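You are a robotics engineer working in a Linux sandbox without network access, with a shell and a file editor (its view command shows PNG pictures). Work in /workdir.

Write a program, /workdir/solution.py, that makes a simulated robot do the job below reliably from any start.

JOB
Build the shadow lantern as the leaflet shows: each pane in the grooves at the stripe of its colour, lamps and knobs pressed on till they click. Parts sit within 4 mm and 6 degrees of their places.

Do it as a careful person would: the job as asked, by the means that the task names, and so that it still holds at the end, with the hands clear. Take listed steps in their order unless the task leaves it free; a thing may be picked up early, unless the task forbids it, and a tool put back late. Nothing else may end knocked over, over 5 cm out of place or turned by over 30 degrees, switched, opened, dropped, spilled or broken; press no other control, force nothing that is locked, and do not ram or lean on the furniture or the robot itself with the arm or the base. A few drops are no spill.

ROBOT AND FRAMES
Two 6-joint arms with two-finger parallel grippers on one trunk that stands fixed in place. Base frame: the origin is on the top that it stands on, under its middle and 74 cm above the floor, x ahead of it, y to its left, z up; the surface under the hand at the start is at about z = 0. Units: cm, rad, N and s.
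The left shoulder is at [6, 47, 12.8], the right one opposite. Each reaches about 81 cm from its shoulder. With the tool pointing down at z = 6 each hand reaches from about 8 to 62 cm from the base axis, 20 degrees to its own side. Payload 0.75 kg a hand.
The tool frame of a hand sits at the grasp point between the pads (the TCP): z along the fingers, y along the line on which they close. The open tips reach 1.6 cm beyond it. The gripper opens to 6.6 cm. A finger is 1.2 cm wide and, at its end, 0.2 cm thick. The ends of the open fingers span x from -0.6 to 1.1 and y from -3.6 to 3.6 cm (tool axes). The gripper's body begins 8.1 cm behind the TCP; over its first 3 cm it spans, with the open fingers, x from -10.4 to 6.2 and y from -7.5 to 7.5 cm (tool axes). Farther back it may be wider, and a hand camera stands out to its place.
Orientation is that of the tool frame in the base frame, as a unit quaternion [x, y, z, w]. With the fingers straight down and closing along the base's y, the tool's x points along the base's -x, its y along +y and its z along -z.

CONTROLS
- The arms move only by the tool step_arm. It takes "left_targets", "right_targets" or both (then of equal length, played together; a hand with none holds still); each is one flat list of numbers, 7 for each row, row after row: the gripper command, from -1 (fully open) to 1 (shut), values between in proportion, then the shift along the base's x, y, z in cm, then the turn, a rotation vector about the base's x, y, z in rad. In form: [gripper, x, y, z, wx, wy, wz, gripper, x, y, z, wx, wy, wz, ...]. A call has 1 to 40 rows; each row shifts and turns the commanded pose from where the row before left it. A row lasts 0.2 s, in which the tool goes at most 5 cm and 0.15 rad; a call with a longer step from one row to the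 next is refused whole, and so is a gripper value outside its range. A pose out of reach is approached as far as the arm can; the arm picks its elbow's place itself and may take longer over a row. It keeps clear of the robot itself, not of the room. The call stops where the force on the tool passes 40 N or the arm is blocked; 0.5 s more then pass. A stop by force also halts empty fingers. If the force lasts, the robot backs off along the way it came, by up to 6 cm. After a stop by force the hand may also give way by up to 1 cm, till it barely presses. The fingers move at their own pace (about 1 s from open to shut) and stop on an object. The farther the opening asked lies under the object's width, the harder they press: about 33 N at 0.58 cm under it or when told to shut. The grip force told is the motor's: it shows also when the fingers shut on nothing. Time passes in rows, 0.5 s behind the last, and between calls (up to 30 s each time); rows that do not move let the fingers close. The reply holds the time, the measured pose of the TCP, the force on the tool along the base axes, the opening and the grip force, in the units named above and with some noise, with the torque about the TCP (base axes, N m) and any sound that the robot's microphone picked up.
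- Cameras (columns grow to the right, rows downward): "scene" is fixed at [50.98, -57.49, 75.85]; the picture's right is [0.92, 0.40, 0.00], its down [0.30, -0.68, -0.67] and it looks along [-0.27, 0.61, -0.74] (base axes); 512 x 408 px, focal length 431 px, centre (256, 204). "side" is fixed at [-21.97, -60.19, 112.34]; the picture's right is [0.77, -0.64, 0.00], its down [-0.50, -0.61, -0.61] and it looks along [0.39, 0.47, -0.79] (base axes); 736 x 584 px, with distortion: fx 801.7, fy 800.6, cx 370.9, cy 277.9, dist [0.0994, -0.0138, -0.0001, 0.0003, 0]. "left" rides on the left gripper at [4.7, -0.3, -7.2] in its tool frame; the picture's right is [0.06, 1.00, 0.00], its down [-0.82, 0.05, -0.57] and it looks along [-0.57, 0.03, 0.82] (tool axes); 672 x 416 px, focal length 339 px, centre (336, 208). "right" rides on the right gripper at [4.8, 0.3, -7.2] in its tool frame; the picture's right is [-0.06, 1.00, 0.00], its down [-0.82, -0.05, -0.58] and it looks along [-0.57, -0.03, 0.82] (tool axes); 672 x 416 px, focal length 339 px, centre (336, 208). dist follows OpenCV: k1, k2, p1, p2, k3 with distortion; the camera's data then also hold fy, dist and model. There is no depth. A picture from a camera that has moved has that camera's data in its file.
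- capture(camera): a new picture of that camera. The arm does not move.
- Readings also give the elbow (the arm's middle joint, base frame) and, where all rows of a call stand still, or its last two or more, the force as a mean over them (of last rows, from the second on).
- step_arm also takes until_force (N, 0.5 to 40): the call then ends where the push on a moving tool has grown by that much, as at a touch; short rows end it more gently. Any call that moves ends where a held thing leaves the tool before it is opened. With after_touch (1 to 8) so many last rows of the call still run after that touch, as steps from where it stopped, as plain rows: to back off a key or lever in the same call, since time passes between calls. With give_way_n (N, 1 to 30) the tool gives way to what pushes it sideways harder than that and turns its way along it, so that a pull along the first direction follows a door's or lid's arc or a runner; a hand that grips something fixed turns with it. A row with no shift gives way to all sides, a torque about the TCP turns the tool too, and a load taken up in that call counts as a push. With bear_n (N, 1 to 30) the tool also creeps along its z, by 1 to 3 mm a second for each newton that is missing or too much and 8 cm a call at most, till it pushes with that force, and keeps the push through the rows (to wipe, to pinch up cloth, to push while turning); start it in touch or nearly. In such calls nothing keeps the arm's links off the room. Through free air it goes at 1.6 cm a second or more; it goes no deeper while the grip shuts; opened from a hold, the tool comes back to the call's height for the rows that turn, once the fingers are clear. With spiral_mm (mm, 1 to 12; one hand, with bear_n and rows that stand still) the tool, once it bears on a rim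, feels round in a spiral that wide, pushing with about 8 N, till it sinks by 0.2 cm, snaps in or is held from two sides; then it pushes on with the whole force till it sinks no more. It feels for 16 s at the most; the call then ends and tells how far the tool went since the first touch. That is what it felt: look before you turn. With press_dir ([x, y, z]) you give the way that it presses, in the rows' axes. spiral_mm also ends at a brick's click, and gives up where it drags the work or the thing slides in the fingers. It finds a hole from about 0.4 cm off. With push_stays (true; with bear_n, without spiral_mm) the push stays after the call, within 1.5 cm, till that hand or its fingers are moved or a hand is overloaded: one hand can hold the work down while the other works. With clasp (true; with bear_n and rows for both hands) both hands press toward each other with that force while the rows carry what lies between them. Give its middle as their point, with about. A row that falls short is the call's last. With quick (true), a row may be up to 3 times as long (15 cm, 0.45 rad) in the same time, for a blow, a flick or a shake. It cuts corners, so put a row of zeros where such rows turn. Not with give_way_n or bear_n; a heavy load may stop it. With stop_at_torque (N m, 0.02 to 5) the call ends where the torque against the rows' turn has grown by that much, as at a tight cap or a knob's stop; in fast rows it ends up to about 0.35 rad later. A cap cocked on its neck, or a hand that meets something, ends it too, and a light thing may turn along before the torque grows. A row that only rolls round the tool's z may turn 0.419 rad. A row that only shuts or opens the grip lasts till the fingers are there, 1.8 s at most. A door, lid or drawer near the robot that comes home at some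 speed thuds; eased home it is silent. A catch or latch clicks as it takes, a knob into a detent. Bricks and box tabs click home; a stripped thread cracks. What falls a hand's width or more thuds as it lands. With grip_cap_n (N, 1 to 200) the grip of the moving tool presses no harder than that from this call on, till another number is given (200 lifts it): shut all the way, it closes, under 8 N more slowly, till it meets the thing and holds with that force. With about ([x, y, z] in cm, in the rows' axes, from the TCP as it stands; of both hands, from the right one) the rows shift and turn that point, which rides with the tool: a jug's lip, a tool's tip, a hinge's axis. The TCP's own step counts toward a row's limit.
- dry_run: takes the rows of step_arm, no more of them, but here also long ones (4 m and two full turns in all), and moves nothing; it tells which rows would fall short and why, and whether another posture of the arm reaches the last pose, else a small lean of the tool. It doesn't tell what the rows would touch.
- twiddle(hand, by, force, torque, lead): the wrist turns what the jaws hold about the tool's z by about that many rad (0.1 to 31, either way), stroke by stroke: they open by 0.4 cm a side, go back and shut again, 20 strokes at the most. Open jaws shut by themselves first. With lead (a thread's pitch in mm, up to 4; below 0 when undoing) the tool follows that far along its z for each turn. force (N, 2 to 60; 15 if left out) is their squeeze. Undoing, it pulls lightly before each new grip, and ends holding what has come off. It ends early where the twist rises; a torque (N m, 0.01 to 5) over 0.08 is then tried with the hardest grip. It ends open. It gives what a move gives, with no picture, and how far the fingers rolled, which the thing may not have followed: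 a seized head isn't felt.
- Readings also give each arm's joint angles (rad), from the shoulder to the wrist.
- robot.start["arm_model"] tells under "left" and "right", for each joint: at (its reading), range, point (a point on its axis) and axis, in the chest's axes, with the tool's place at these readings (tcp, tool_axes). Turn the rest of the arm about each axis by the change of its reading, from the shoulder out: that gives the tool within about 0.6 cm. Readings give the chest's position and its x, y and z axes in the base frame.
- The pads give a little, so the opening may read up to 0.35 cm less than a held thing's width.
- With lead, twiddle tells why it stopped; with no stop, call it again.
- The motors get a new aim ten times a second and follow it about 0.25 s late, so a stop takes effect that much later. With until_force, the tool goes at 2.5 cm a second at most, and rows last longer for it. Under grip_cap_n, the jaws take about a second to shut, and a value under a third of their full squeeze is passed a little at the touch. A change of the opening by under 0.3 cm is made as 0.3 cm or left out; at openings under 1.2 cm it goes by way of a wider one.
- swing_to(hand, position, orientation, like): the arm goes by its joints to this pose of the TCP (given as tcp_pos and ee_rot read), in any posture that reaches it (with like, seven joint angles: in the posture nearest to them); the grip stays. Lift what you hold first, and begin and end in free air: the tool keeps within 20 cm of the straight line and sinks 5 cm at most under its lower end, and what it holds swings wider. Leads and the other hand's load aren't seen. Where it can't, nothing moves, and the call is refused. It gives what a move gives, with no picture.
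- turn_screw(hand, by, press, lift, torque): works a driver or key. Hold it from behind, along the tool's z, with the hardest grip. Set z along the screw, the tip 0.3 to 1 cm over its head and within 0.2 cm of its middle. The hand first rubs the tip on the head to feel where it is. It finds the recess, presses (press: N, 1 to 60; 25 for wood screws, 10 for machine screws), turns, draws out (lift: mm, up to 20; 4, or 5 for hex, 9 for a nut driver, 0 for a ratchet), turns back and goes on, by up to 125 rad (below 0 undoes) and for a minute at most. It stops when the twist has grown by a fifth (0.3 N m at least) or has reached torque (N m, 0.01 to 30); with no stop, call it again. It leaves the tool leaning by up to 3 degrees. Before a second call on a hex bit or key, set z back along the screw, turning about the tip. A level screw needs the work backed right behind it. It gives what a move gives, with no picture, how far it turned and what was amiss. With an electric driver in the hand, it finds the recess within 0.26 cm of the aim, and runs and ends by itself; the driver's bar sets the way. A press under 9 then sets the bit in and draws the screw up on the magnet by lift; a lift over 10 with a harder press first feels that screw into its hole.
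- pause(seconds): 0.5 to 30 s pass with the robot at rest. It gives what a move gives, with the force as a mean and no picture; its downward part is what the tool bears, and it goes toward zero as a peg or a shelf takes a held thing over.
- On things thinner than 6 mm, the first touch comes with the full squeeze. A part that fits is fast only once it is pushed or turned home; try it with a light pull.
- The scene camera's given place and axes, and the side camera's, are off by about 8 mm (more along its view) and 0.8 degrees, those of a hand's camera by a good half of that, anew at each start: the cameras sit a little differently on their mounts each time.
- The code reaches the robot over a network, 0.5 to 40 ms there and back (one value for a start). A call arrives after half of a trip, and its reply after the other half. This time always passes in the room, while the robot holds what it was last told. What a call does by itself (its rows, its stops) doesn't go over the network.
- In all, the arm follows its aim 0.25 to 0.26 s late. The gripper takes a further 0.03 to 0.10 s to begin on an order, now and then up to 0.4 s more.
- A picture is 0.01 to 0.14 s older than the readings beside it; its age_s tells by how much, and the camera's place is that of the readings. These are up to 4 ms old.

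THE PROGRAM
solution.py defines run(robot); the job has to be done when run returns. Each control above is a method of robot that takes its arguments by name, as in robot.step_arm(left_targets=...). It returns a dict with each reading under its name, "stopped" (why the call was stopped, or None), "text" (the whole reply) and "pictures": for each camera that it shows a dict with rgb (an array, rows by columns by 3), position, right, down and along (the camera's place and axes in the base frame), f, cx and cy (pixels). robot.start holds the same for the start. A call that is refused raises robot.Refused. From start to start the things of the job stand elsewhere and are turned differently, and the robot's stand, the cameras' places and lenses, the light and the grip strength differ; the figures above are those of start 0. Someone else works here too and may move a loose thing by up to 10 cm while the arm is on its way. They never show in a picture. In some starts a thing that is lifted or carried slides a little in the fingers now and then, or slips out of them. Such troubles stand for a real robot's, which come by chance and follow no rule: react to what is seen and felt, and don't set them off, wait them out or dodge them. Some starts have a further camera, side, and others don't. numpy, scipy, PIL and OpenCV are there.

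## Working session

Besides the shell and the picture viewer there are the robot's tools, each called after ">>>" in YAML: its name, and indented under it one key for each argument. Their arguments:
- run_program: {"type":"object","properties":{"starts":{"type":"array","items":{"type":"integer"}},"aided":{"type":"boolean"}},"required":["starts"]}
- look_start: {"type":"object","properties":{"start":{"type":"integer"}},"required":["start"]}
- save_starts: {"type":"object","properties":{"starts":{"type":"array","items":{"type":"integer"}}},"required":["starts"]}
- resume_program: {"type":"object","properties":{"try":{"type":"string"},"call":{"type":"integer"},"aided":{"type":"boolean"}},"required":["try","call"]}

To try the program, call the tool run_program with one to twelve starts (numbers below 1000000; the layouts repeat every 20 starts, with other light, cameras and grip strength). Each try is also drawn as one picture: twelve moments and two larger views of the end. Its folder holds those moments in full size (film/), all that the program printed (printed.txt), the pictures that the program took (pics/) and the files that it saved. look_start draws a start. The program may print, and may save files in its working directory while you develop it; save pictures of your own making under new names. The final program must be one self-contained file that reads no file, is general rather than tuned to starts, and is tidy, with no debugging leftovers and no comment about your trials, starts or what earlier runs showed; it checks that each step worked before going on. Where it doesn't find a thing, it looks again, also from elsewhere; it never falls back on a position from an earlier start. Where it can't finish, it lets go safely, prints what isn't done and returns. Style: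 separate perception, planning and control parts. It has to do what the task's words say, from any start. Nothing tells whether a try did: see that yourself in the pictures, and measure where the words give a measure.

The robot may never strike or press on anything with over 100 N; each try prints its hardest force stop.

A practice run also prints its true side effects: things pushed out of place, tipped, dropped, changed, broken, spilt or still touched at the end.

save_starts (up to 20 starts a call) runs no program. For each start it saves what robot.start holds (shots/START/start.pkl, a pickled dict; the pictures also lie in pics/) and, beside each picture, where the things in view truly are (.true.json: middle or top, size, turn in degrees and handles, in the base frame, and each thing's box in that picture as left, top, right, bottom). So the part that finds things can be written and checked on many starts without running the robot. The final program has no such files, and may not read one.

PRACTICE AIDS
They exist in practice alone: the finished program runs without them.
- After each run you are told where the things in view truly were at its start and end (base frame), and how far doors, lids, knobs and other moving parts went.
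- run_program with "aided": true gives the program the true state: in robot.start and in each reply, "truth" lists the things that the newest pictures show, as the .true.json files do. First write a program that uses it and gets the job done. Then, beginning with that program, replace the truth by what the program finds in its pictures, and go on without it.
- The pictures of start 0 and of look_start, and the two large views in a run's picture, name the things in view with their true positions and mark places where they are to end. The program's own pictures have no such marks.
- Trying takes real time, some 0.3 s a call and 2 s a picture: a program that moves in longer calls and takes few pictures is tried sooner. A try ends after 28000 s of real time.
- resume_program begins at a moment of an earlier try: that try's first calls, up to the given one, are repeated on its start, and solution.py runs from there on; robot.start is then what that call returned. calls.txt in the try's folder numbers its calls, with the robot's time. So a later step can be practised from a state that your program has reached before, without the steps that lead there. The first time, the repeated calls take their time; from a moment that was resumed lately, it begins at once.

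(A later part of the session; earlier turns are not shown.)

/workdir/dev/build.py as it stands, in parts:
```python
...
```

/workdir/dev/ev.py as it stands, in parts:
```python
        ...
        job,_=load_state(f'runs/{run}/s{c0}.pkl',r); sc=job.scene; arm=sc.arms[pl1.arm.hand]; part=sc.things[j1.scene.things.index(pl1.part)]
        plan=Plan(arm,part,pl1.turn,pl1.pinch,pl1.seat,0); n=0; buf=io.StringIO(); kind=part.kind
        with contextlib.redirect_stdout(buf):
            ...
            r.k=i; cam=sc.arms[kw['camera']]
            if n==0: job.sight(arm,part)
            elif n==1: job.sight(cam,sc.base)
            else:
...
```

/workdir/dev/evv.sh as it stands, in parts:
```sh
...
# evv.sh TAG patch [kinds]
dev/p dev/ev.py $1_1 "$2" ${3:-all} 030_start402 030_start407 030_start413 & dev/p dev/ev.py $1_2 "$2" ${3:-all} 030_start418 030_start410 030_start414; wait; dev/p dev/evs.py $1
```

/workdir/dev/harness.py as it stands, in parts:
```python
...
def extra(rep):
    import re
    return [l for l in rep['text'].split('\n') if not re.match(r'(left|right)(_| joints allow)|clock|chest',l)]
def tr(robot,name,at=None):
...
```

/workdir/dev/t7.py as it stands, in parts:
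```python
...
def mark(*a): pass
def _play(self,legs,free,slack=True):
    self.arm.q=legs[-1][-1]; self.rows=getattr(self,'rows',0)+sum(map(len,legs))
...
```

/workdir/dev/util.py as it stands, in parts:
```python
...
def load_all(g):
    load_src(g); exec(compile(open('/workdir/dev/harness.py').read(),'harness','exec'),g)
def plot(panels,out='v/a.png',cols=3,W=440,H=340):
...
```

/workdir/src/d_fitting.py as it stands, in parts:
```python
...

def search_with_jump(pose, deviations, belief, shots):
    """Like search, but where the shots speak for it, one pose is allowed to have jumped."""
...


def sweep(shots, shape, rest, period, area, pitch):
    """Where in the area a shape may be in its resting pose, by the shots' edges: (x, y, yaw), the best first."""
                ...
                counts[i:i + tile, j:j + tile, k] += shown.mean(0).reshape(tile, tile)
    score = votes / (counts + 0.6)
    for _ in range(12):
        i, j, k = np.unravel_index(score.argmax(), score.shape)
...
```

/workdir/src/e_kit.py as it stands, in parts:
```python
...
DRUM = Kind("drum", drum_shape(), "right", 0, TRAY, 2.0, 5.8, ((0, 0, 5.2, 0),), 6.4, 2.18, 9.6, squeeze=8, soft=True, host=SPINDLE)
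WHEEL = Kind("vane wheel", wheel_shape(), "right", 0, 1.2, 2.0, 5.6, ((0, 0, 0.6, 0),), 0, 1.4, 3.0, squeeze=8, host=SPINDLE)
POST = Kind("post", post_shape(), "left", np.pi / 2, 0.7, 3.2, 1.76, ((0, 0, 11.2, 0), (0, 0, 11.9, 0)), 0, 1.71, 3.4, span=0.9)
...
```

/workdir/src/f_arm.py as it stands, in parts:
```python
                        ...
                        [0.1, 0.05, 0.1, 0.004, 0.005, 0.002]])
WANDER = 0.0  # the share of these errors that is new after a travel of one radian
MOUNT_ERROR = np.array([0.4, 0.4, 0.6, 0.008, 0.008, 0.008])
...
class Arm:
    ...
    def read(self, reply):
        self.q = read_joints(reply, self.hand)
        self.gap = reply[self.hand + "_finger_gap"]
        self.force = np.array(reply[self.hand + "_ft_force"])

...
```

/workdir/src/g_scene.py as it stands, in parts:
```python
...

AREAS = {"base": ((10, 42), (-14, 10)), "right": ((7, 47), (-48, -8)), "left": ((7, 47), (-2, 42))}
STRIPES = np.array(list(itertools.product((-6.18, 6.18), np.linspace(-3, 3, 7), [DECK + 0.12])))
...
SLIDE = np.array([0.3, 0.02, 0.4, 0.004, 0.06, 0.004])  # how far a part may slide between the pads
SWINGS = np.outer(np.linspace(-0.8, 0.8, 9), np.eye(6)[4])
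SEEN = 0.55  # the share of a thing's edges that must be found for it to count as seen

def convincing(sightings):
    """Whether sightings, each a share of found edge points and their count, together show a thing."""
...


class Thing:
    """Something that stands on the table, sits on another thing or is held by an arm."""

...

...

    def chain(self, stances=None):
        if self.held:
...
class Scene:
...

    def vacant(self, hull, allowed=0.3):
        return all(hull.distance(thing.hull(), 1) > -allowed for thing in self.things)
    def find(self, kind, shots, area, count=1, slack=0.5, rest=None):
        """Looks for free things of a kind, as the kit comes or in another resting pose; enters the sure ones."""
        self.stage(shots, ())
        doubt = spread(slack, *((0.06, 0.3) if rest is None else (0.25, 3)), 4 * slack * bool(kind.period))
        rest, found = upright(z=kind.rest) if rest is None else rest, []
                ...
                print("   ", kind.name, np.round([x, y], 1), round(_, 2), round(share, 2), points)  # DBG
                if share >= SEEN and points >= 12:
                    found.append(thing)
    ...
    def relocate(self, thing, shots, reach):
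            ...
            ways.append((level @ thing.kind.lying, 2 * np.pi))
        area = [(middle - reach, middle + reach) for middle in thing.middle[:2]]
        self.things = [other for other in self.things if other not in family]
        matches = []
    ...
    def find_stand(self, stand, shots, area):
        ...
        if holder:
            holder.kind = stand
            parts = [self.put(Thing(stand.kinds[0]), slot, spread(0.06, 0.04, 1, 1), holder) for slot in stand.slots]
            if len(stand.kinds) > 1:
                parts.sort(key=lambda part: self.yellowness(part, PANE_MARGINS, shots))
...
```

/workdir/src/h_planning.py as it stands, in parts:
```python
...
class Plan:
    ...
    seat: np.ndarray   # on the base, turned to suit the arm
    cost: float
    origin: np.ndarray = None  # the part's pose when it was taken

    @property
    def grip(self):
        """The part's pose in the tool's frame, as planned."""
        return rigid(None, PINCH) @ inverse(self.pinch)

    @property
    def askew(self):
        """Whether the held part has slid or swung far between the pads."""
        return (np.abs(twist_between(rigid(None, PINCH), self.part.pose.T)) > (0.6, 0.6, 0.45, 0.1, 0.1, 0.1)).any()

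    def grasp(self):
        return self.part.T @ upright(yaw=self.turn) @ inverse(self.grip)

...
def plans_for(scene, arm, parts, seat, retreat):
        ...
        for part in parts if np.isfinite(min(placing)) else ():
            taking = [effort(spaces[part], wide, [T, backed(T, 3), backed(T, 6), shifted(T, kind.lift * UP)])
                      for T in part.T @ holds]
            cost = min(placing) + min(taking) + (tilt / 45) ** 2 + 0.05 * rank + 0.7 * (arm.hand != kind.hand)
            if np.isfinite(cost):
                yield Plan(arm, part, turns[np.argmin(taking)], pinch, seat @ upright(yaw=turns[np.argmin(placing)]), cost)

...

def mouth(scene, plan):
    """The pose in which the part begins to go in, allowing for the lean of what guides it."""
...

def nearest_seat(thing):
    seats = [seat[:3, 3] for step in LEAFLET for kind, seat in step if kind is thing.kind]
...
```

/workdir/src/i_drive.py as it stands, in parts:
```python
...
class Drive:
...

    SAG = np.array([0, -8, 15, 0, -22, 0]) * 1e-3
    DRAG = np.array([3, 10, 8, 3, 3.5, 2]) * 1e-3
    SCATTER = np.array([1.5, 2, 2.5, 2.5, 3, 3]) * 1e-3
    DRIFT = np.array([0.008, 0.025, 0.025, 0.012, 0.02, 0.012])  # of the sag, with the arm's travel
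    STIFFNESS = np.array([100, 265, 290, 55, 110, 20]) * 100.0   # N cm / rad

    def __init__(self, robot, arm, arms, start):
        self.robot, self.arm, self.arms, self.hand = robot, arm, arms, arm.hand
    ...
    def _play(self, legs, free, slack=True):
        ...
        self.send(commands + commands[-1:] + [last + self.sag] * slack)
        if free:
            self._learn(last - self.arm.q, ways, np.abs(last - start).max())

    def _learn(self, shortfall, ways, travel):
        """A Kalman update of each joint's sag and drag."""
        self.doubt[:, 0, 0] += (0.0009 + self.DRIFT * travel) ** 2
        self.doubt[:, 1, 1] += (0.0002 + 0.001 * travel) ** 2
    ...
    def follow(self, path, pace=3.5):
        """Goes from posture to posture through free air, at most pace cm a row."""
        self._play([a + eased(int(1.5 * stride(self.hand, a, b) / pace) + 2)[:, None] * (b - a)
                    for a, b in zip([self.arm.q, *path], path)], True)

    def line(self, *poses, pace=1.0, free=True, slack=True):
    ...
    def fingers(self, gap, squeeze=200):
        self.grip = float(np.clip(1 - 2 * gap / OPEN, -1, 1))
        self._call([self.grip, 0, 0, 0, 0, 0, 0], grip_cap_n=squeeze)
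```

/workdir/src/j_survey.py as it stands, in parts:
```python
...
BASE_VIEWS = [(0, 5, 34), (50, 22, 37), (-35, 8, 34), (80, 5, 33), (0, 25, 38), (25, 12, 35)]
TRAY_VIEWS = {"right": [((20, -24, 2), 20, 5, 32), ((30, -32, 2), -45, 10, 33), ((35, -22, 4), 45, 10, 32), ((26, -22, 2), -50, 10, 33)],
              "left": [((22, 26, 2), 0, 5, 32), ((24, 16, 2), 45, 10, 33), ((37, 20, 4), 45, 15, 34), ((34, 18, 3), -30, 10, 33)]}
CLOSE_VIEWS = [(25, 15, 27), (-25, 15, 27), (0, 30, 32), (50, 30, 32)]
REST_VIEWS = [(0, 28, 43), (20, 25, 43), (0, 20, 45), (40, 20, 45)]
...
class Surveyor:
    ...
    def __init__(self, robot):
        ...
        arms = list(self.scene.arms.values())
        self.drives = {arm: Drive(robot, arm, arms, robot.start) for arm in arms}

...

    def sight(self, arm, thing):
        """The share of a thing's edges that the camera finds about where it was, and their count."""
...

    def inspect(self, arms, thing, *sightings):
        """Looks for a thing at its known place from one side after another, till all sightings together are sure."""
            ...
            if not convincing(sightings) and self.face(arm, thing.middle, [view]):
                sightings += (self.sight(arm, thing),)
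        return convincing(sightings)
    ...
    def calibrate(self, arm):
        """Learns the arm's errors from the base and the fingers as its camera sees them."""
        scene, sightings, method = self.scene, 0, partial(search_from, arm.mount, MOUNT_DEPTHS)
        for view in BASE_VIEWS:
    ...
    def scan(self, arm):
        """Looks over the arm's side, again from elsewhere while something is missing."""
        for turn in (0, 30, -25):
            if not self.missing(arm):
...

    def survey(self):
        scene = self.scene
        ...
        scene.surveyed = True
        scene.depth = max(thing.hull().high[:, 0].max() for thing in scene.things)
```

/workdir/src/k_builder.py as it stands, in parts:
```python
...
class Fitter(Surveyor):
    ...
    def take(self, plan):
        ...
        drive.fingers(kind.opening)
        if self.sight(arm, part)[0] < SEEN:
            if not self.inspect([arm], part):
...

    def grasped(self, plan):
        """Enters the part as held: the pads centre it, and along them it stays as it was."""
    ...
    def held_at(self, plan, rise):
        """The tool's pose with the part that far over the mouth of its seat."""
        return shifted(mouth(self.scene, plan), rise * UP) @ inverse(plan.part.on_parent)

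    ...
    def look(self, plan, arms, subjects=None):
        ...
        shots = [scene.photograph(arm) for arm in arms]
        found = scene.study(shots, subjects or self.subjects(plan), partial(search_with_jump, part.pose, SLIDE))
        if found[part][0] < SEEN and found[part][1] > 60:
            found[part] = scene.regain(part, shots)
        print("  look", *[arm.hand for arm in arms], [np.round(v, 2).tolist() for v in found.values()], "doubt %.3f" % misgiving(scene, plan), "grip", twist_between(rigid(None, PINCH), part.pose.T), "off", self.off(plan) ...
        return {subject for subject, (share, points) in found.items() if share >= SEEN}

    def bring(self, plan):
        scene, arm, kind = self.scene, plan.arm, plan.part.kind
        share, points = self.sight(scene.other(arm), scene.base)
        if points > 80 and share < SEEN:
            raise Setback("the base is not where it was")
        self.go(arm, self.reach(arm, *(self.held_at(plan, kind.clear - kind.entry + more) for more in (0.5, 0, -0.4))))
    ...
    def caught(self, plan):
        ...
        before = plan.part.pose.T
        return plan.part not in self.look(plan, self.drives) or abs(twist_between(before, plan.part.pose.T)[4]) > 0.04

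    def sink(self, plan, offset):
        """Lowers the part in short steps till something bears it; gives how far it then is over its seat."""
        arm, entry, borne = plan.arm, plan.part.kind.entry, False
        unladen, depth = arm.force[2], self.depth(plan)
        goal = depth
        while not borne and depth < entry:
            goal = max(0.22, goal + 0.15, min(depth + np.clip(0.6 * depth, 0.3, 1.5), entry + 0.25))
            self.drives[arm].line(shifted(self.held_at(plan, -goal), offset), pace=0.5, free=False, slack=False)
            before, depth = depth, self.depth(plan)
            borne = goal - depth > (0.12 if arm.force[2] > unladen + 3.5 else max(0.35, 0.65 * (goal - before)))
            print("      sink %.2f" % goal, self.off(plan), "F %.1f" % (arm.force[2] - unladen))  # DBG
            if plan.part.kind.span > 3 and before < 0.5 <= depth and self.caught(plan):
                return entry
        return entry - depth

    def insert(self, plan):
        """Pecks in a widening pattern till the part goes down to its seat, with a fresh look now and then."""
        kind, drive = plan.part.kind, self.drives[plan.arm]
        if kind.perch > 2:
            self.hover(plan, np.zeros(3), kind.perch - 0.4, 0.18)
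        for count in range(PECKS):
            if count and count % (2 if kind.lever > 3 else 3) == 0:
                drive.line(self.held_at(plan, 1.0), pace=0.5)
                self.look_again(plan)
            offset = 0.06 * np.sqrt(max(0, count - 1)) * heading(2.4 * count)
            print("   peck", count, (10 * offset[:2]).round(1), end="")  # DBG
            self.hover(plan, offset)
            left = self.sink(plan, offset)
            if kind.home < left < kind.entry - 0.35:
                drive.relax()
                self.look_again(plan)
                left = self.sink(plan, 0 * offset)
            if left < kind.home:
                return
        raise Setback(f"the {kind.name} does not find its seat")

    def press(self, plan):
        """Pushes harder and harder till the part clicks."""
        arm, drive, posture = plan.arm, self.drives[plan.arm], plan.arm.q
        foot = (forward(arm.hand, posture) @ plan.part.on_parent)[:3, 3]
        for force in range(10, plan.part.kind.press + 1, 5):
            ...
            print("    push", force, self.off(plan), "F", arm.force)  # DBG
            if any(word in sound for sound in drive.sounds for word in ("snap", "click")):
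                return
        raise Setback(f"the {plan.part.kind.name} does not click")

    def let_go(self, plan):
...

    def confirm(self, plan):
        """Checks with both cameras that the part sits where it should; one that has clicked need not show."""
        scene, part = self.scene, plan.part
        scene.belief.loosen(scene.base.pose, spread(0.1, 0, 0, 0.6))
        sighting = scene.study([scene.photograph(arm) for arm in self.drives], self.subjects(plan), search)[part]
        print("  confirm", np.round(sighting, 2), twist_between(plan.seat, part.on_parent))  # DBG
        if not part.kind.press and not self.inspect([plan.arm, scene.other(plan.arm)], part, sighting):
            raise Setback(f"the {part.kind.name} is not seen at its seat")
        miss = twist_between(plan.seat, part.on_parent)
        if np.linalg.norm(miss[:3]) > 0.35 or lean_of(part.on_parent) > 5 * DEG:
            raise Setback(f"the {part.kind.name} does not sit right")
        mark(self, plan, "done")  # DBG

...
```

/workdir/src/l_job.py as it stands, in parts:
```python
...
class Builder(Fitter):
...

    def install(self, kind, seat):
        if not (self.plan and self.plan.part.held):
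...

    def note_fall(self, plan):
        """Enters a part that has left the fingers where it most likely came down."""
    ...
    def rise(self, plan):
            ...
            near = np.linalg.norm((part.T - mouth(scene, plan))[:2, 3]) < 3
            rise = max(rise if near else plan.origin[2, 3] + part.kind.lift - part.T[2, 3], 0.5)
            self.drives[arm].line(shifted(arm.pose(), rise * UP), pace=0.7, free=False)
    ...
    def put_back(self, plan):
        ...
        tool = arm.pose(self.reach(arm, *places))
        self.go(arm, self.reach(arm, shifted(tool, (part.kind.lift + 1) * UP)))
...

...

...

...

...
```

```bash
cd /workdir; cat > /tmp/p3.py <<'EOF'
from util import *
D_,E,F,G,H,I,J,K,L=[glob.glob(f'src/{c}_*.py')[0] for c in 'defghijkl']
def between(f,a,b,new):
    s=open(f).read(); i=s.index(a); j=s.index(b,i) if b else len(s); open(f,'w').write(s[:i]+new+s[j:])
# ---- fitting
between(D_,'def search_with_jump(','def sweep(','''def search_with_jumps(jumps, belief, shots):
    """Like search, but where the shots speak for it, poses may have jumped: each by its deviations in jumps."""
    best = search(belief, shots)
    for pose, deviations in jumps.items():
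        share, points = best.share(*[contour.item.owner for contour in best.contours if pose in contour.item.chain])
        needed, cov = 7 + 0.06 * points, belief.cov.copy()
        if (1 - share) * points < needed:
            continue
        belief.loosen(pose, deviations)
        jumped = search(belief, shots)
        print("      jump%s %.0f/%.0f" % ("!" * int(jumped.score > best.score + needed), jumped.score - best.score, needed), end="")  # DBG
        if jumped.score > best.score + needed:
            best = jumped
        else:
            belief.cov = cov
    return best


''')
sub(D_,'''    score = votes / (counts + 0.6)
''','''    score = votes / (counts + 0.6) * np.outer(xs <= area[0][1], ys <= area[1][1])[..., None]
''')
sub(E,"((0, 0, 0.6, 0),), 0, 1.4, 3.0","((0, 0, 0.75, 0),), 0, 1.4, 3.0")
sub(F,"WANDER = 0.0 ","WANDER = 0.15 ")
sub(F,'''        self.q = read_joints(reply, self.hand)
''','''        self.angles, self.q = reply[self.hand + "_joint angles"], read_joints(reply, self.hand)
''')
# ---- scene
between(G,'def convincing(','class Thing','''def pooled(sightings):
    """Joins sightings, each a share of found edge points and their count, into one."""
    shares, counts = np.reshape(list(sightings), (-1, 2)).T
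    return shares @ counts / max(counts.sum(), 1), counts.sum()


def convincing(sightings):
    share, points = pooled(sightings)
    return points >= 30 and share >= SEEN


def refuting(sightings):
    share, points = pooled(sightings)
    return points >= 60 and share < SEEN - 0.1


''')
sub(G,"SWINGS =","SHOVE = spread(0.5, 0.05, 0.3, 2.5)                     # how far a touch may move what stands free\nSLIP = spread(0.4, 0.4, 2.5, 2.5)                       # how far a part may sit beside its slot or seat\nSWINGS =")
sub(G,"if share >= SEEN and points >= 12:","if share >= SEEN + 0.08 and points >= 25:")
sub(G,'''        self.stage(shots, ())
        doubt = spread(slack,''','''        self.stage(shots, ())
        doubt = spread(slack,''')
sub(G,'''        area = [(middle - reach, middle + reach) for middle in thing.middle[:2]]
''','''        area = self.before_leaflet([(middle - reach, middle + reach) for middle in thing.middle[:2]])
''')
sub(G,'''    def vacant(''','''    def before_leaflet(self, area):
        """The part of an area that lies before the leaflet, whose pictures look much like the parts."""
        (near, far), across = area
        return (min(near, self.depth), min(far, self.depth + 1)), across

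    def vacant(''')
sub(G,'''            holder.kind = stand
''','''            holder.kind = stand
            self.depth = max(self.depth, holder.hull().high[:, 0].max())
''')
sub(G,'"right": ((7, 47), (-48, -8)), "left": ((7, 47), (-2, 42))}','"right": ((7, 52), (-48, -6)), "left": ((7, 52), (-2, 44))}')
sub(G,'{"base": ((10, 42), (-14, 10))','{"base": ((10, 42), (-14, 10))')
# ---- planning
between(H,'def mouth(','def nearest_seat','''def mouth(scene, plan, rise=0.0):
    """The part's pose so far over the place where it begins to go in; on the way in it follows its hosts' lean."""
    kind = plan.part.kind
    T, hosts = shifted(plan.seat, (kind.entry + min(rise, 0)) * UP), hosts_of(scene, kind, plan.seat)
    if hosts:
        guides = np.array([apply(host.on_parent, (T[2, 3] + kind.tip - host.on_parent[2, 3]) * UP) for host in hosts]) @ (1, 1j, 0)
        nominal = np.array([nearest_seat(host) for host in hosts]) @ (1, 1j, 0)
        twist = np.angle(np.vdot(nominal - nominal.mean(), guides) + 1e-6)
        T = rigid(rot_z(twist) @ T[:3, :3], (guides.mean().real, guides.mean().imag, T[2, 3]))
    return shifted(scene.base.T @ T, max(rise, 0) * UP)


''')
sub(H,'''    cost: float
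    origin: np.ndarray = None  # the part's pose when it was taken
''','''    lift: float        # how far the part must rise to come free
    cost: float
    origin: np.ndarray = None  # the part's pose when it was taken
    clicked: bool = False
''')
sub(H,'''    def grasp(self):
''','''    @property
    def fulfilled(self):
        """Whether the part sits on the base where it should, and has clicked if it must."""
        part = self.part
        near = np.linalg.norm((part.on_parent - self.seat)[:3, 3]) < 0.35 and lean_of(part.on_parent) < 5 * DEG
        return near and not part.held and part.parent is not None and (self.clicked or not part.kind.press)

    def grasp(self):
''')
sub(H,'''            taking = [effort(spaces[part], wide, [T, backed(T, 3), backed(T, 6), shifted(T, kind.lift * UP)])
''','''            lift = kind.clear if part.parent is scene.base else kind.lift
            taking = [effort(spaces[part], wide, [T, backed(T, 3), backed(T, 6), shifted(T, lift * UP)])
''')
sub(H,"seat @ upright(yaw=turns[np.argmin(placing)]), cost)","seat @ upright(yaw=turns[np.argmin(placing)]), lift, cost)")
# ---- drive
sub(I,"SAG = np.array([0, -8, 15, 0, -22, 0]) * 1e-3","SAG = np.array([0, -11, -7, 0, -1, 0]) * 1e-3")
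sub(I,"DRAG = np.array([3, 10, 8, 3, 3.5, 2]) * 1e-3","DRAG = np.array([2.5, 10, 7, 3.5, 3, 3.5]) * 1e-3")
sub(I,"DRIFT = np.array([0.008, 0.025, 0.025, 0.012, 0.02, 0.012])","DRIFT = np.array([0.006, 0.018, 0.012, 0.008, 0.01, 0.01]) ")
between(I,"    def __init__(self, robot, arm, arms, start):","    def _play(",'''    def __init__(self, robot, arm, arms):
        self.robot, self.arm, self.arms, self.hand = robot, arm, arms, arm.hand
        self.sag, self.drag = self.SAG.copy(), self.DRAG.copy()
        self.doubt = np.tile(np.diag([0.006, 0.003]) ** 2, (6, 1, 1))
        self.aim, self.adrift = forward(self.hand, arm.q + self.sag), True
        self.grip, self.sounds, self.lesson = -1.0, [], None

    def send(self, commands):
        """Plays joint commands, one for each row."""
        for first in range(0, len(commands), 40):
            rows, aims = [], [self.aim] + [forward(self.hand, c) for c in commands[first:first + 40]]
            for a, b in zip(aims, aims[1:]):
                rows += [self.grip, *(b[:3, 3] - a[:3, 3]), *rotvec(b[:3, :3] @ a[:3, :3].T)]
            self._step(rows)
            self.aim = aims[-1]

    def _step(self, rows, **options):
        self._call(self.robot.step_arm, **{self.hand + "_targets": [float(x) for x in rows]}, **options)

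    def _call(self, control, **arguments):
        try:
            reply = control(**arguments)
        except self.robot.Refused as refusal:
            raise Setback(f"a move of the {self.hand} arm was refused ({refusal})") from refusal
        for arm in self.arms:
            arm.read(reply)
        self.sounds += [line for line in reply["text"].splitlines() if line.startswith("heard")]
        if extra(reply): print("      text", extra(reply))  # DBG
        if reply["stopped"] or "out of reach" in reply["text"]:
            self.aim, self.adrift = forward(self.hand, self.arm.q), True
            raise Setback(f"the {self.hand} arm was stopped ({reply['stopped']})")

    def _anchor(self):
        """Rows only add to the robot's own aim, so where that is not known, it is set outright to where the arm is."""
        self.adrift, aim = False, forward(self.hand, self.arm.q + self.sag)
        self._call(self.robot.swing_to, hand=self.hand, position=aim[:3, 3].tolist(),
                   orientation=Rotation.from_matrix(aim[:3, :3]).as_quat().tolist(), like=list(self.arm.angles))
        self.aim = aim

''')
sub(I,'''        if free:
            self._learn(last - self.arm.q, ways, np.abs(last - start).max())

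    def _learn(self, shortfall, ways, travel):
        """A Kalman update of each joint's sag and drag."""
''','''        self.lesson = last - self.arm.q, ways, np.abs(last - start).max()
        if free and not self.adrift:
            self.learn()

    def learn(self):
        """A Kalman update of each joint's sag and drag by how far the last move fell short."""
        shortfall, ways, travel = self.lesson
''')
sub(I,'''at most pace cm a row."""
''','''at most pace cm a row."""
        if self.adrift:
            self._anchor()
''')
sub(I,"self._call([self.grip, 0, 0, 0, 0, 0, 0], grip_cap_n=squeeze)","self._step([self.grip, 0, 0, 0, 0, 0, 0], grip_cap_n=squeeze)")
# ---- survey
sub(J,"Drive(robot, arm, arms, robot.start)","Drive(robot, arm, arms)")
between(J,'TRAY_VIEWS =','CLOSE_VIEWS','''TRAY_VIEWS = {  # each with its target
    "right": [((20, -24, 2), 20, 5, 32), ((16, -32, 2), 30, 0, 32), ((30, -32, 2), -45, 10, 33),
              ((35, -22, 4), 45, 10, 32), ((26, -22, 2), -50, 10, 33)],
    "left": [((22, 26, 2), 0, 5, 32), ((16, 32, 2), 30, 0, 32), ((18, 24, 2), -60, 0, 35),
             ((24, 16, 2), 45, 10, 33), ((37, 20, 4), 45, 15, 34), ((34, 18, 3), -30, 10, 33)]}
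''')
between(J,'    def sight(','    def inspect(','''    def sight(self, arms, thing):
        """Looks for a thing, with what it stands on or bears, about where it was; gives the sighting."""
        scene, root = self.scene, thing.parent or thing
        group = [root] + scene.on(root)
        scene.belief.loosen(root.pose, spread(0.15, 0.03, 0.2, 0.6))
        for member in group[1:] if root is not scene.base else ():
            scene.belief.loosen(member.pose, spread(0.03, 0.02, 0.4, 0.4))
        method = partial(search_with_jumps, {thing.pose: SLIP, root.pose: SHOVE})
        found = scene.study([scene.photograph(arm) for arm in arms], group, method)
        print("  spot", *[arm.hand for arm in arms], thing.kind.name, [np.round(v, 2).tolist() for v in found.values()], thing.middle)  # DBG
        if thing is root:
            return pooled(found.values())
        sighting = found.pop(thing)
        return sighting if root is not scene.base or convincing(found.values()) else (0.0, 0)

''')
sub(J,"sightings += (self.sight(arm, thing),)","sightings += (self.sight([arm], thing),)")
between(J,'        for turn in (0, 30, -25):','    def survey(','''        scene, shots, area = self.scene, [], AREAS[arm.hand]
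        for turn in (0, 30, -25):
            if not self.missing(arm):
                break
            shots = shots[-6:] + [scene.photograph(arm) for target, swing, tilt, distance in TRAY_VIEWS[arm.hand]
                                  if self.face(arm, target, [(swing + turn, tilt, distance), (turn, 5, distance + 2)])]
            for kind, count in self.missing(arm).items():
                if kind in STANDS:
                    scene.find_stand(kind, shots, area)
                else:
                    scene.find(kind, shots, scene.before_leaflet(area), count)

''')
sub(J,'''        scene.depth = max(thing.hull().high[:, 0].max() for thing in scene.things)
''','')
sub(J,"        scene, sightings, method","        scene, sightings, method")
# ---- fitter
between(K,"        if self.sight(arm, part)[0] < SEEN:","    def grasped(",'''        if self.sight([arm], part)[0] < SEEN:
            if not self.inspect([arm], part):
                raise Setback(f"the {kind.name} is not where it was")
            self.go(arm, self.reach(arm, backed(plan.grasp(), 6)))
        self.approach(arm, backed(plan.grasp(), 2.5))
        for rise in (0, 0.25):
            drive.line(shifted(plan.grasp(), rise * UP), pace=0.8)
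            print("  grasp error", twist_between(plan.grasp(), arm.pose()), end="")  # DBG
            drive.fingers(0, kind.squeeze)
            print("  gap", arm.gap, "error", twist_between(plan.grasp(), arm.pose()))  # DBG
            if self.gripping(plan):
                self.grasped(plan)
                return drive.line(shifted(arm.pose(), plan.lift * UP), free=False)
            if arm.gap < kind.width:
                break
            drive.fingers(kind.opening)
        raise Setback(f"the fingers missed the {kind.name}")

    def approach(self, arm, T):
        """Takes the tool straight to a pose, again till it comes to rest there."""
        for within in (0.25, 0.35, 0.5):
            self.drives[arm].line(T)
            if np.linalg.norm((arm.pose() - T)[:3, 3]) < within:
                return
        raise Setback(f"the {arm.hand} hand is held up on its way")

''')
sub(K,"return shifted(mouth(self.scene, plan), rise * UP) @ inverse(plan.part.on_parent)","return mouth(self.scene, plan, rise) @ inverse(plan.part.on_parent)")
sub(K,'''        found = scene.study(shots, subjects or self.subjects(plan), partial(search_with_jump, part.pose, SLIDE))
''','''        method = partial(search_with_jumps, {part.pose: SLIDE, scene.base.pose: SHOVE})
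        found = scene.study(shots, subjects or self.subjects(plan), method)
''')
sub(K,'''        return {subject for subject, (share, points)''','''        if refuting(sighting for subject, sighting in found.items() if subject is not part):
            raise Setback("the base is not where it was")
        return {subject for subject, (share, points)''')
sub(K,'''        share, points = self.sight(scene.other(arm), scene.base)
        if points > 80 and share < SEEN:
''','''        if refuting([self.sight([scene.other(arm)], scene.base)]):
''')
sub(K,"self.look(plan, self.drives) or abs","self.look(plan, self.drives, [plan.part]) or abs")
between(K,"    def sink(","    def press(",'''    def sink(self, plan, offset):
        """Lowers the part in short steps till something bears it; gives how far it then is over its seat."""
        arm, drive, entry, borne = plan.arm, self.drives[plan.arm], plan.part.kind.entry, False
        unladen, depth = arm.force[2], self.depth(plan)
        goal = depth
        while not borne and depth < entry:
            goal = max(0.22, goal + 0.15, min(depth + np.clip(0.6 * depth, 0.3, 1.0), entry + 0.25))
            drive.line(shifted(self.held_at(plan, -goal), offset), pace=0.5, free=False, slack=False)
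            before, depth = depth, self.depth(plan)
            borne = goal - depth > (0.12 if arm.force[2] > unladen + 3.5 else max(0.35, 0.65 * (goal - before)))
            print("      sink %.2f" % goal, self.off(plan), "F %.1f" % (arm.force[2] - unladen))  # DBG
            if plan.part.kind.span > 3 and before < 0.5 <= depth and self.caught(plan):
                return entry
            if 1 < depth < entry - 2.5 and goal - depth < 0.25:
                drive.learn()
        return entry - depth

    def insert(self, plan):
        """Pecks in a widening pattern till the part goes down to its seat, with a fresh look now and then."""
        kind, drive, jammed = plan.part.kind, self.drives[plan.arm], False
        if kind.perch > 2:
            self.hover(plan, np.zeros(3), kind.perch - 0.4, 0.18)
        for count in range(PECKS):
            if jammed or count and count % (2 if kind.lever > 3 else 3) == 0:
                drive.line(self.held_at(plan, 1.0), pace=0.5, free=not jammed)
                self.look_again(plan)
            offset = 0.06 * np.sqrt(max(0, count - 1)) * heading(2.4 * count)
            print("   peck", count, (10 * offset[:2]).round(1), end="")  # DBG
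            self.hover(plan, offset)
            left = self.sink(plan, offset)
            jammed = kind.home < left < kind.entry - 0.35
            if jammed:
                drive.relax()
                self.look_again(plan)
                left = self.sink(plan, 0 * offset)
            if left < kind.home:
                return
        raise Setback(f"the {kind.name} does not find its seat")

''')
sub(K,'''("snap", "click")):
                return
''','''("snap", "click")):
                plan.clicked = True
                return
''')
between(K,"    def confirm(","        mark(self, plan, \"done\")",'''    def confirm(self, plan):
        """Checks with both cameras that the part sits where it should; one that has clicked need not show."""
        part = plan.part
        sighting = self.sight(self.drives, part)
        print("  confirm", np.round(sighting, 2), twist_between(plan.seat, part.on_parent))  # DBG
        if not plan.clicked and not self.inspect([plan.arm, self.scene.other(plan.arm)], part, sighting):
            raise Setback(f"the {part.kind.name} is not seen at its seat")
        if not plan.fulfilled:
            raise Setback(f"the {part.kind.name} does not sit right")
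''')
# ---- job
between(L,"    def install(","    def note_fall(",'''    def fetch(self, kind, seat):
        """Takes up a part for a seat; one that sits amiss on the base goes before those in store."""
        self.plan, parts = None, self.unseated(kind)
        if not parts:
            raise Setback(f"no {kind.name} has been found")
        self.plan = plan_move(self.scene, [part for part in parts if part.parent is self.scene.base] or parts, seat)
        print(kind.name, self.plan.arm.hand, "tilt %.0f cost %.1f" % (np.degrees(np.arccos(-self.plan.pinch[2, 2])), self.plan.cost), seat[:3, 3])  # DBG
        self.make_room(self.plan)
        self.take(self.plan)

    def install(self, kind, seat):
        if not (self.plan and (self.plan.part.held or self.plan.fulfilled)):
            self.fetch(kind, seat)
        if self.plan.part.held:
            self.seat(self.plan)
        self.confirm(self.plan)
        self.seated.append(self.plan.part)
        self.plan = None

''')
sub(L,"plan.origin[2, 3] + part.kind.lift","plan.origin[2, 3] + plan.lift")
sub(L,"(part.kind.lift + 1) * UP","(plan.lift + 1) * UP")
sub(L,"np.arange(part.kind.lift, -0.6","np.arange(plan.lift, -0.6")
between(L,"    def track_down(","    def regroup(",'''    def track_down(self, thing, arms):
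        """Makes sure where a thing is, at its known place or elsewhere; says whether it was found."""
        found = self.inspect(arms[:1], thing) or self.seek(thing, arms)
        self.rest(arms[0])
        return found

''')
sub(L,'''        self.track_down(scene.base, free)
''','''        if not self.track_down(scene.base, free):
            raise Setback("the base is nowhere to be seen")
''')
between(L,"        parts = [plan.part] if plan","    def release(",'''        parts = [plan.part] if plan else self.unseated(kind)
        for thing in [part.parent for part in parts if part.parent not in (None, scene.base)][:1] + parts:
            if not self.track_down(thing, self.nearer_first(thing)):
                if thing.kind not in LOOSE or thing.parent is scene.base:
                    raise Setback(f"the {thing.kind.name} is nowhere to be seen")
                scene.forget(thing)
                self.plan = None
        for arm in filter(self.missing, self.drives):
            self.scan(arm)
            self.rest(arm)

''')
sub('dev/harness.py',r"r'(left|right)(_| joints allow)|clock|chest'",r"r'(left|right)(_| joints allow)|clock|chest|stops so far'")
sub('dev/ev.py',"pl1.seat,0)","pl1.seat,0,0)")
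sub('dev/ev.py',"job.sight(arm,part)","job.sight([arm],part)")
sub('dev/ev.py',"job.sight(cam,sc.base)","job.sight([cam],sc.base)")
EOF
dev/p /tmp/p3.py && python3 dev/build.py harness x_exp; grep -n "depth" src/g_scene.py src/h_planning.py src/j_survey.py; cat dev/t7.py | head -40
```

```text
2269 lines
src/g_scene.py:79:        self.things, self.base, self.surveyed, self.depth = [], None, False, 36
src/g_scene.py:155:        return (min(near, self.depth), min(far, self.depth + 1)), across
src/g_scene.py:204:            self.depth = max(self.depth, holder.hull().high[:, 0].max())
src/h_planning.py:36:        furniture = [table_solid(level), TRUNK, MAST, CABINET, leaflet_solid(scene.depth + 2)] + [UNSEEN] * (not scene.surveyed)
from util import *; load_all(globals())
import time,traceback
exec(open('dev/t3.py').read().split("if __name__")[0].split('\n',1)[1])
# kinematic rehearsal of the whole job: perfect arms, no pictures
def mark(*a): pass
def _play(self,legs,free,slack=True):
    self.arm.q=legs[-1][-1]; self.rows=getattr(self,'rows',0)+sum(map(len,legs))
Drive._play=_play; Drive.relax=lambda s:None
def _push(s,*a): s.sounds.append('snap')
Drive.push=_push
def _fingers(s,gap,squeeze=200): s.arm.gap=gap or CUR.width-.1
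Drive.fingers=_fingers
Scene.photograph=lambda s,arm: s._shot(arm.lens,arm,{e:e.stance() for e in s.arms.values()})
def _study(s,shots,subjects,method=None):
    s.stage(shots,subjects); b=s.belief; I=np.zeros_like(b.cov); n={t:0 for t in subjects}
    for c in contours_of(shots):
        link=b.sensitivity(c.shot.chain,c.item.chain); I+=link.T@c.evidence(np.full(len(c),.8))[0]@link; n[c.item.owner]+=len(c)
    b.cov=b.informed(I); return {t:(1.0*(k>0),k) for t,k in n.items()}
Scene.study=_study
def rehearse(n,verbose=False):
    global CUR
    sc=true_scene(n); job=Builder(sc.robot); job.scene=sc; arms=list(sc.arms.values()); job.drives={a:Drive(None,a,arms,sc.robot.start) for a in arms}
    out=[]; so=sys.stdout; t0=time.time()
    for a in arms: job.rest(a); sc.study([sc.photograph(a)],[sc.base,a])
    for kind,seat in job.agenda():
        CUR=kind; buf=_io.StringIO(); sys.stdout=buf
        try:
            job.plan=None; job.install(kind,seat); d=re.findall(r'doubt ([\d.]+)',buf.getvalue()); out.append(f"{kind.name[:2]}{len(d)}:{d[-1][1:4]}"+'!'*buf.getvalue().count('no way'))
        except Setback as e:
            out.append(f'[{kind.name}: {e} @{[f.name for f in traceback.extract_tb(e.__traceback__)][2:4]}]')
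            if verbose: sys.stdout=so; print(buf.getvalue()); return job
            part=next((t for a in arms for t in sc.on(a)),None) or next(t for t in sc.things if t.kind is kind and t.parent is not sc.base)
            sc.put(part,seat,spread(.05,.05,.2,.3),sc.base); job.seated.append(part)
            for a in arms: a.q=viewpoint(a,job.site(),0,28,43)
        sys.stdout=so
        if os.environ.get('V'): print(*[l for l in buf.getvalue().splitlines() if re.search(os.environ['V'],l)],sep='\n')
    print(n,sc.base.T[:2,3],round(np.degrees(yaw_of(sc.base.T))),' '.join(out),round(time.time()-t0),flush=True)
if __name__=='__main__':
    for n in map(int,sys.argv[1:]): rehearse(n)
```

```bash
cd /workdir; cat >> dev/util.py <<'EOF'
def between(f,a,b,new):
    s=open(f).read(); i=s.index(a); j=s.index(b,i) if b else len(s); open(f,'w').write(s[:i]+new+s[j:])
SRC={c:(glob.glob(f'/workdir/src/{c}_*.py') or [None])[0] for c in 'abcdefghijkl'}
EOF
cat > /tmp/p4.py <<'EOF'
from util import *
G,H,J,K,L=[SRC[c] for c in 'ghjkl']
sub(G,'''    def chain(self, stances=None):''','''    @property
    def mounted(self):
        return isinstance(self.parent, Thing) and self.parent.kind is BASE

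    def chain(self, stances=None):''')
between(H,'''        """Whether the part sits on the base where''','    def grasp(self)','''        """Whether the part is on the base and has clicked, or else sits where it should."""
        T = self.part.on_parent
        right = np.linalg.norm((T - self.seat)[:3, 3]) < 0.35 and lean_of(T) < 5 * DEG
        return self.part.mounted and (self.clicked if self.part.kind.press else right)

''')
sub(H,"kind.clear if part.parent is scene.base else","kind.clear if part.mounted else")
sub(L,"if part.parent is self.scene.base] or parts","if part.mounted] or parts")
sub(L,"or thing.parent is scene.base:","or thing.mounted:")
sub(L,"if part.parent not in (None, scene.base)]","if part.parent and not part.mounted]")
sub(G,"            self.depth = max(self.depth, holder.hull().high[:, 0].max())\n","            self.depth = max(self.depth, *(thing.hull().high[:, 0].max() for thing in (holder, self.base)))\n")
sub('dev/t7.py',"Drive(None,a,arms,sc.robot.start)","Drive(None,a,arms)")
sub('dev/t7.py',"Drive._play=_play;","Drive._play=_play; Drive._anchor=Drive.learn=lambda s:None;")
EOF
dev/p /tmp/p4.py; dev/p dev/t7.py 3 & dev/p dev/t7.py 17; wait; python3 dev/build.py harness x_exp; cat dev/sum.py
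```

```text
3 [36.1 -0.7] 0 la3:.02 la3:.02 sp3:.02 dr3:.06 va4:.04 po5:.02 po4:.03 po3:.03 po3:.02 re6:.07 ye5:.06 ye5:.04 re5:.08 to5:.06 kn3:.04 kn3:.04 kn3:.04 kn3:.04 29
17 [16.1  0.5] -83 la3:.02 la3:.02 sp3:.02 dr3:.07 va4:.05 po3:.02 po3:.02 po3:.04 po3:.02 ye5:.11 re5:.04 re5:.05 ye5:.05 to5:.04 kn4:.05!!! kn4:.05 kn3:.04 kn3:.04 37
2273 lines
import sys,glob,re
for d in sorted(glob.glob(f'/workdir/runs/{sys.argv[1]}*')):
    try: L=open(d+'/out.txt').read().split('\n')
    except OSError: continue
    out=[]; cur=None
    for l in L:
        if ' cost ' in l: cur=[l.split()[0][:3],0,'']; out.append(cur)
        elif cur and l.startswith('   peck'): cur[1]+=1
        elif cur and l.startswith('    push'): cur[2]='/'+l.split()[1]
        elif l.startswith('!!'): out.append(['['+l[3:60].strip()+(' '+l.split()[-1] if len(l)>60 else '')+']','',''])
    last=[l for l in L if l.strip()][-1]
    print(d.split('/')[-1],' '.join(f'{a}{b}{c}' for a,b,c in out),'|',last[:90] if not last.startswith('  ==') else 'END')
```

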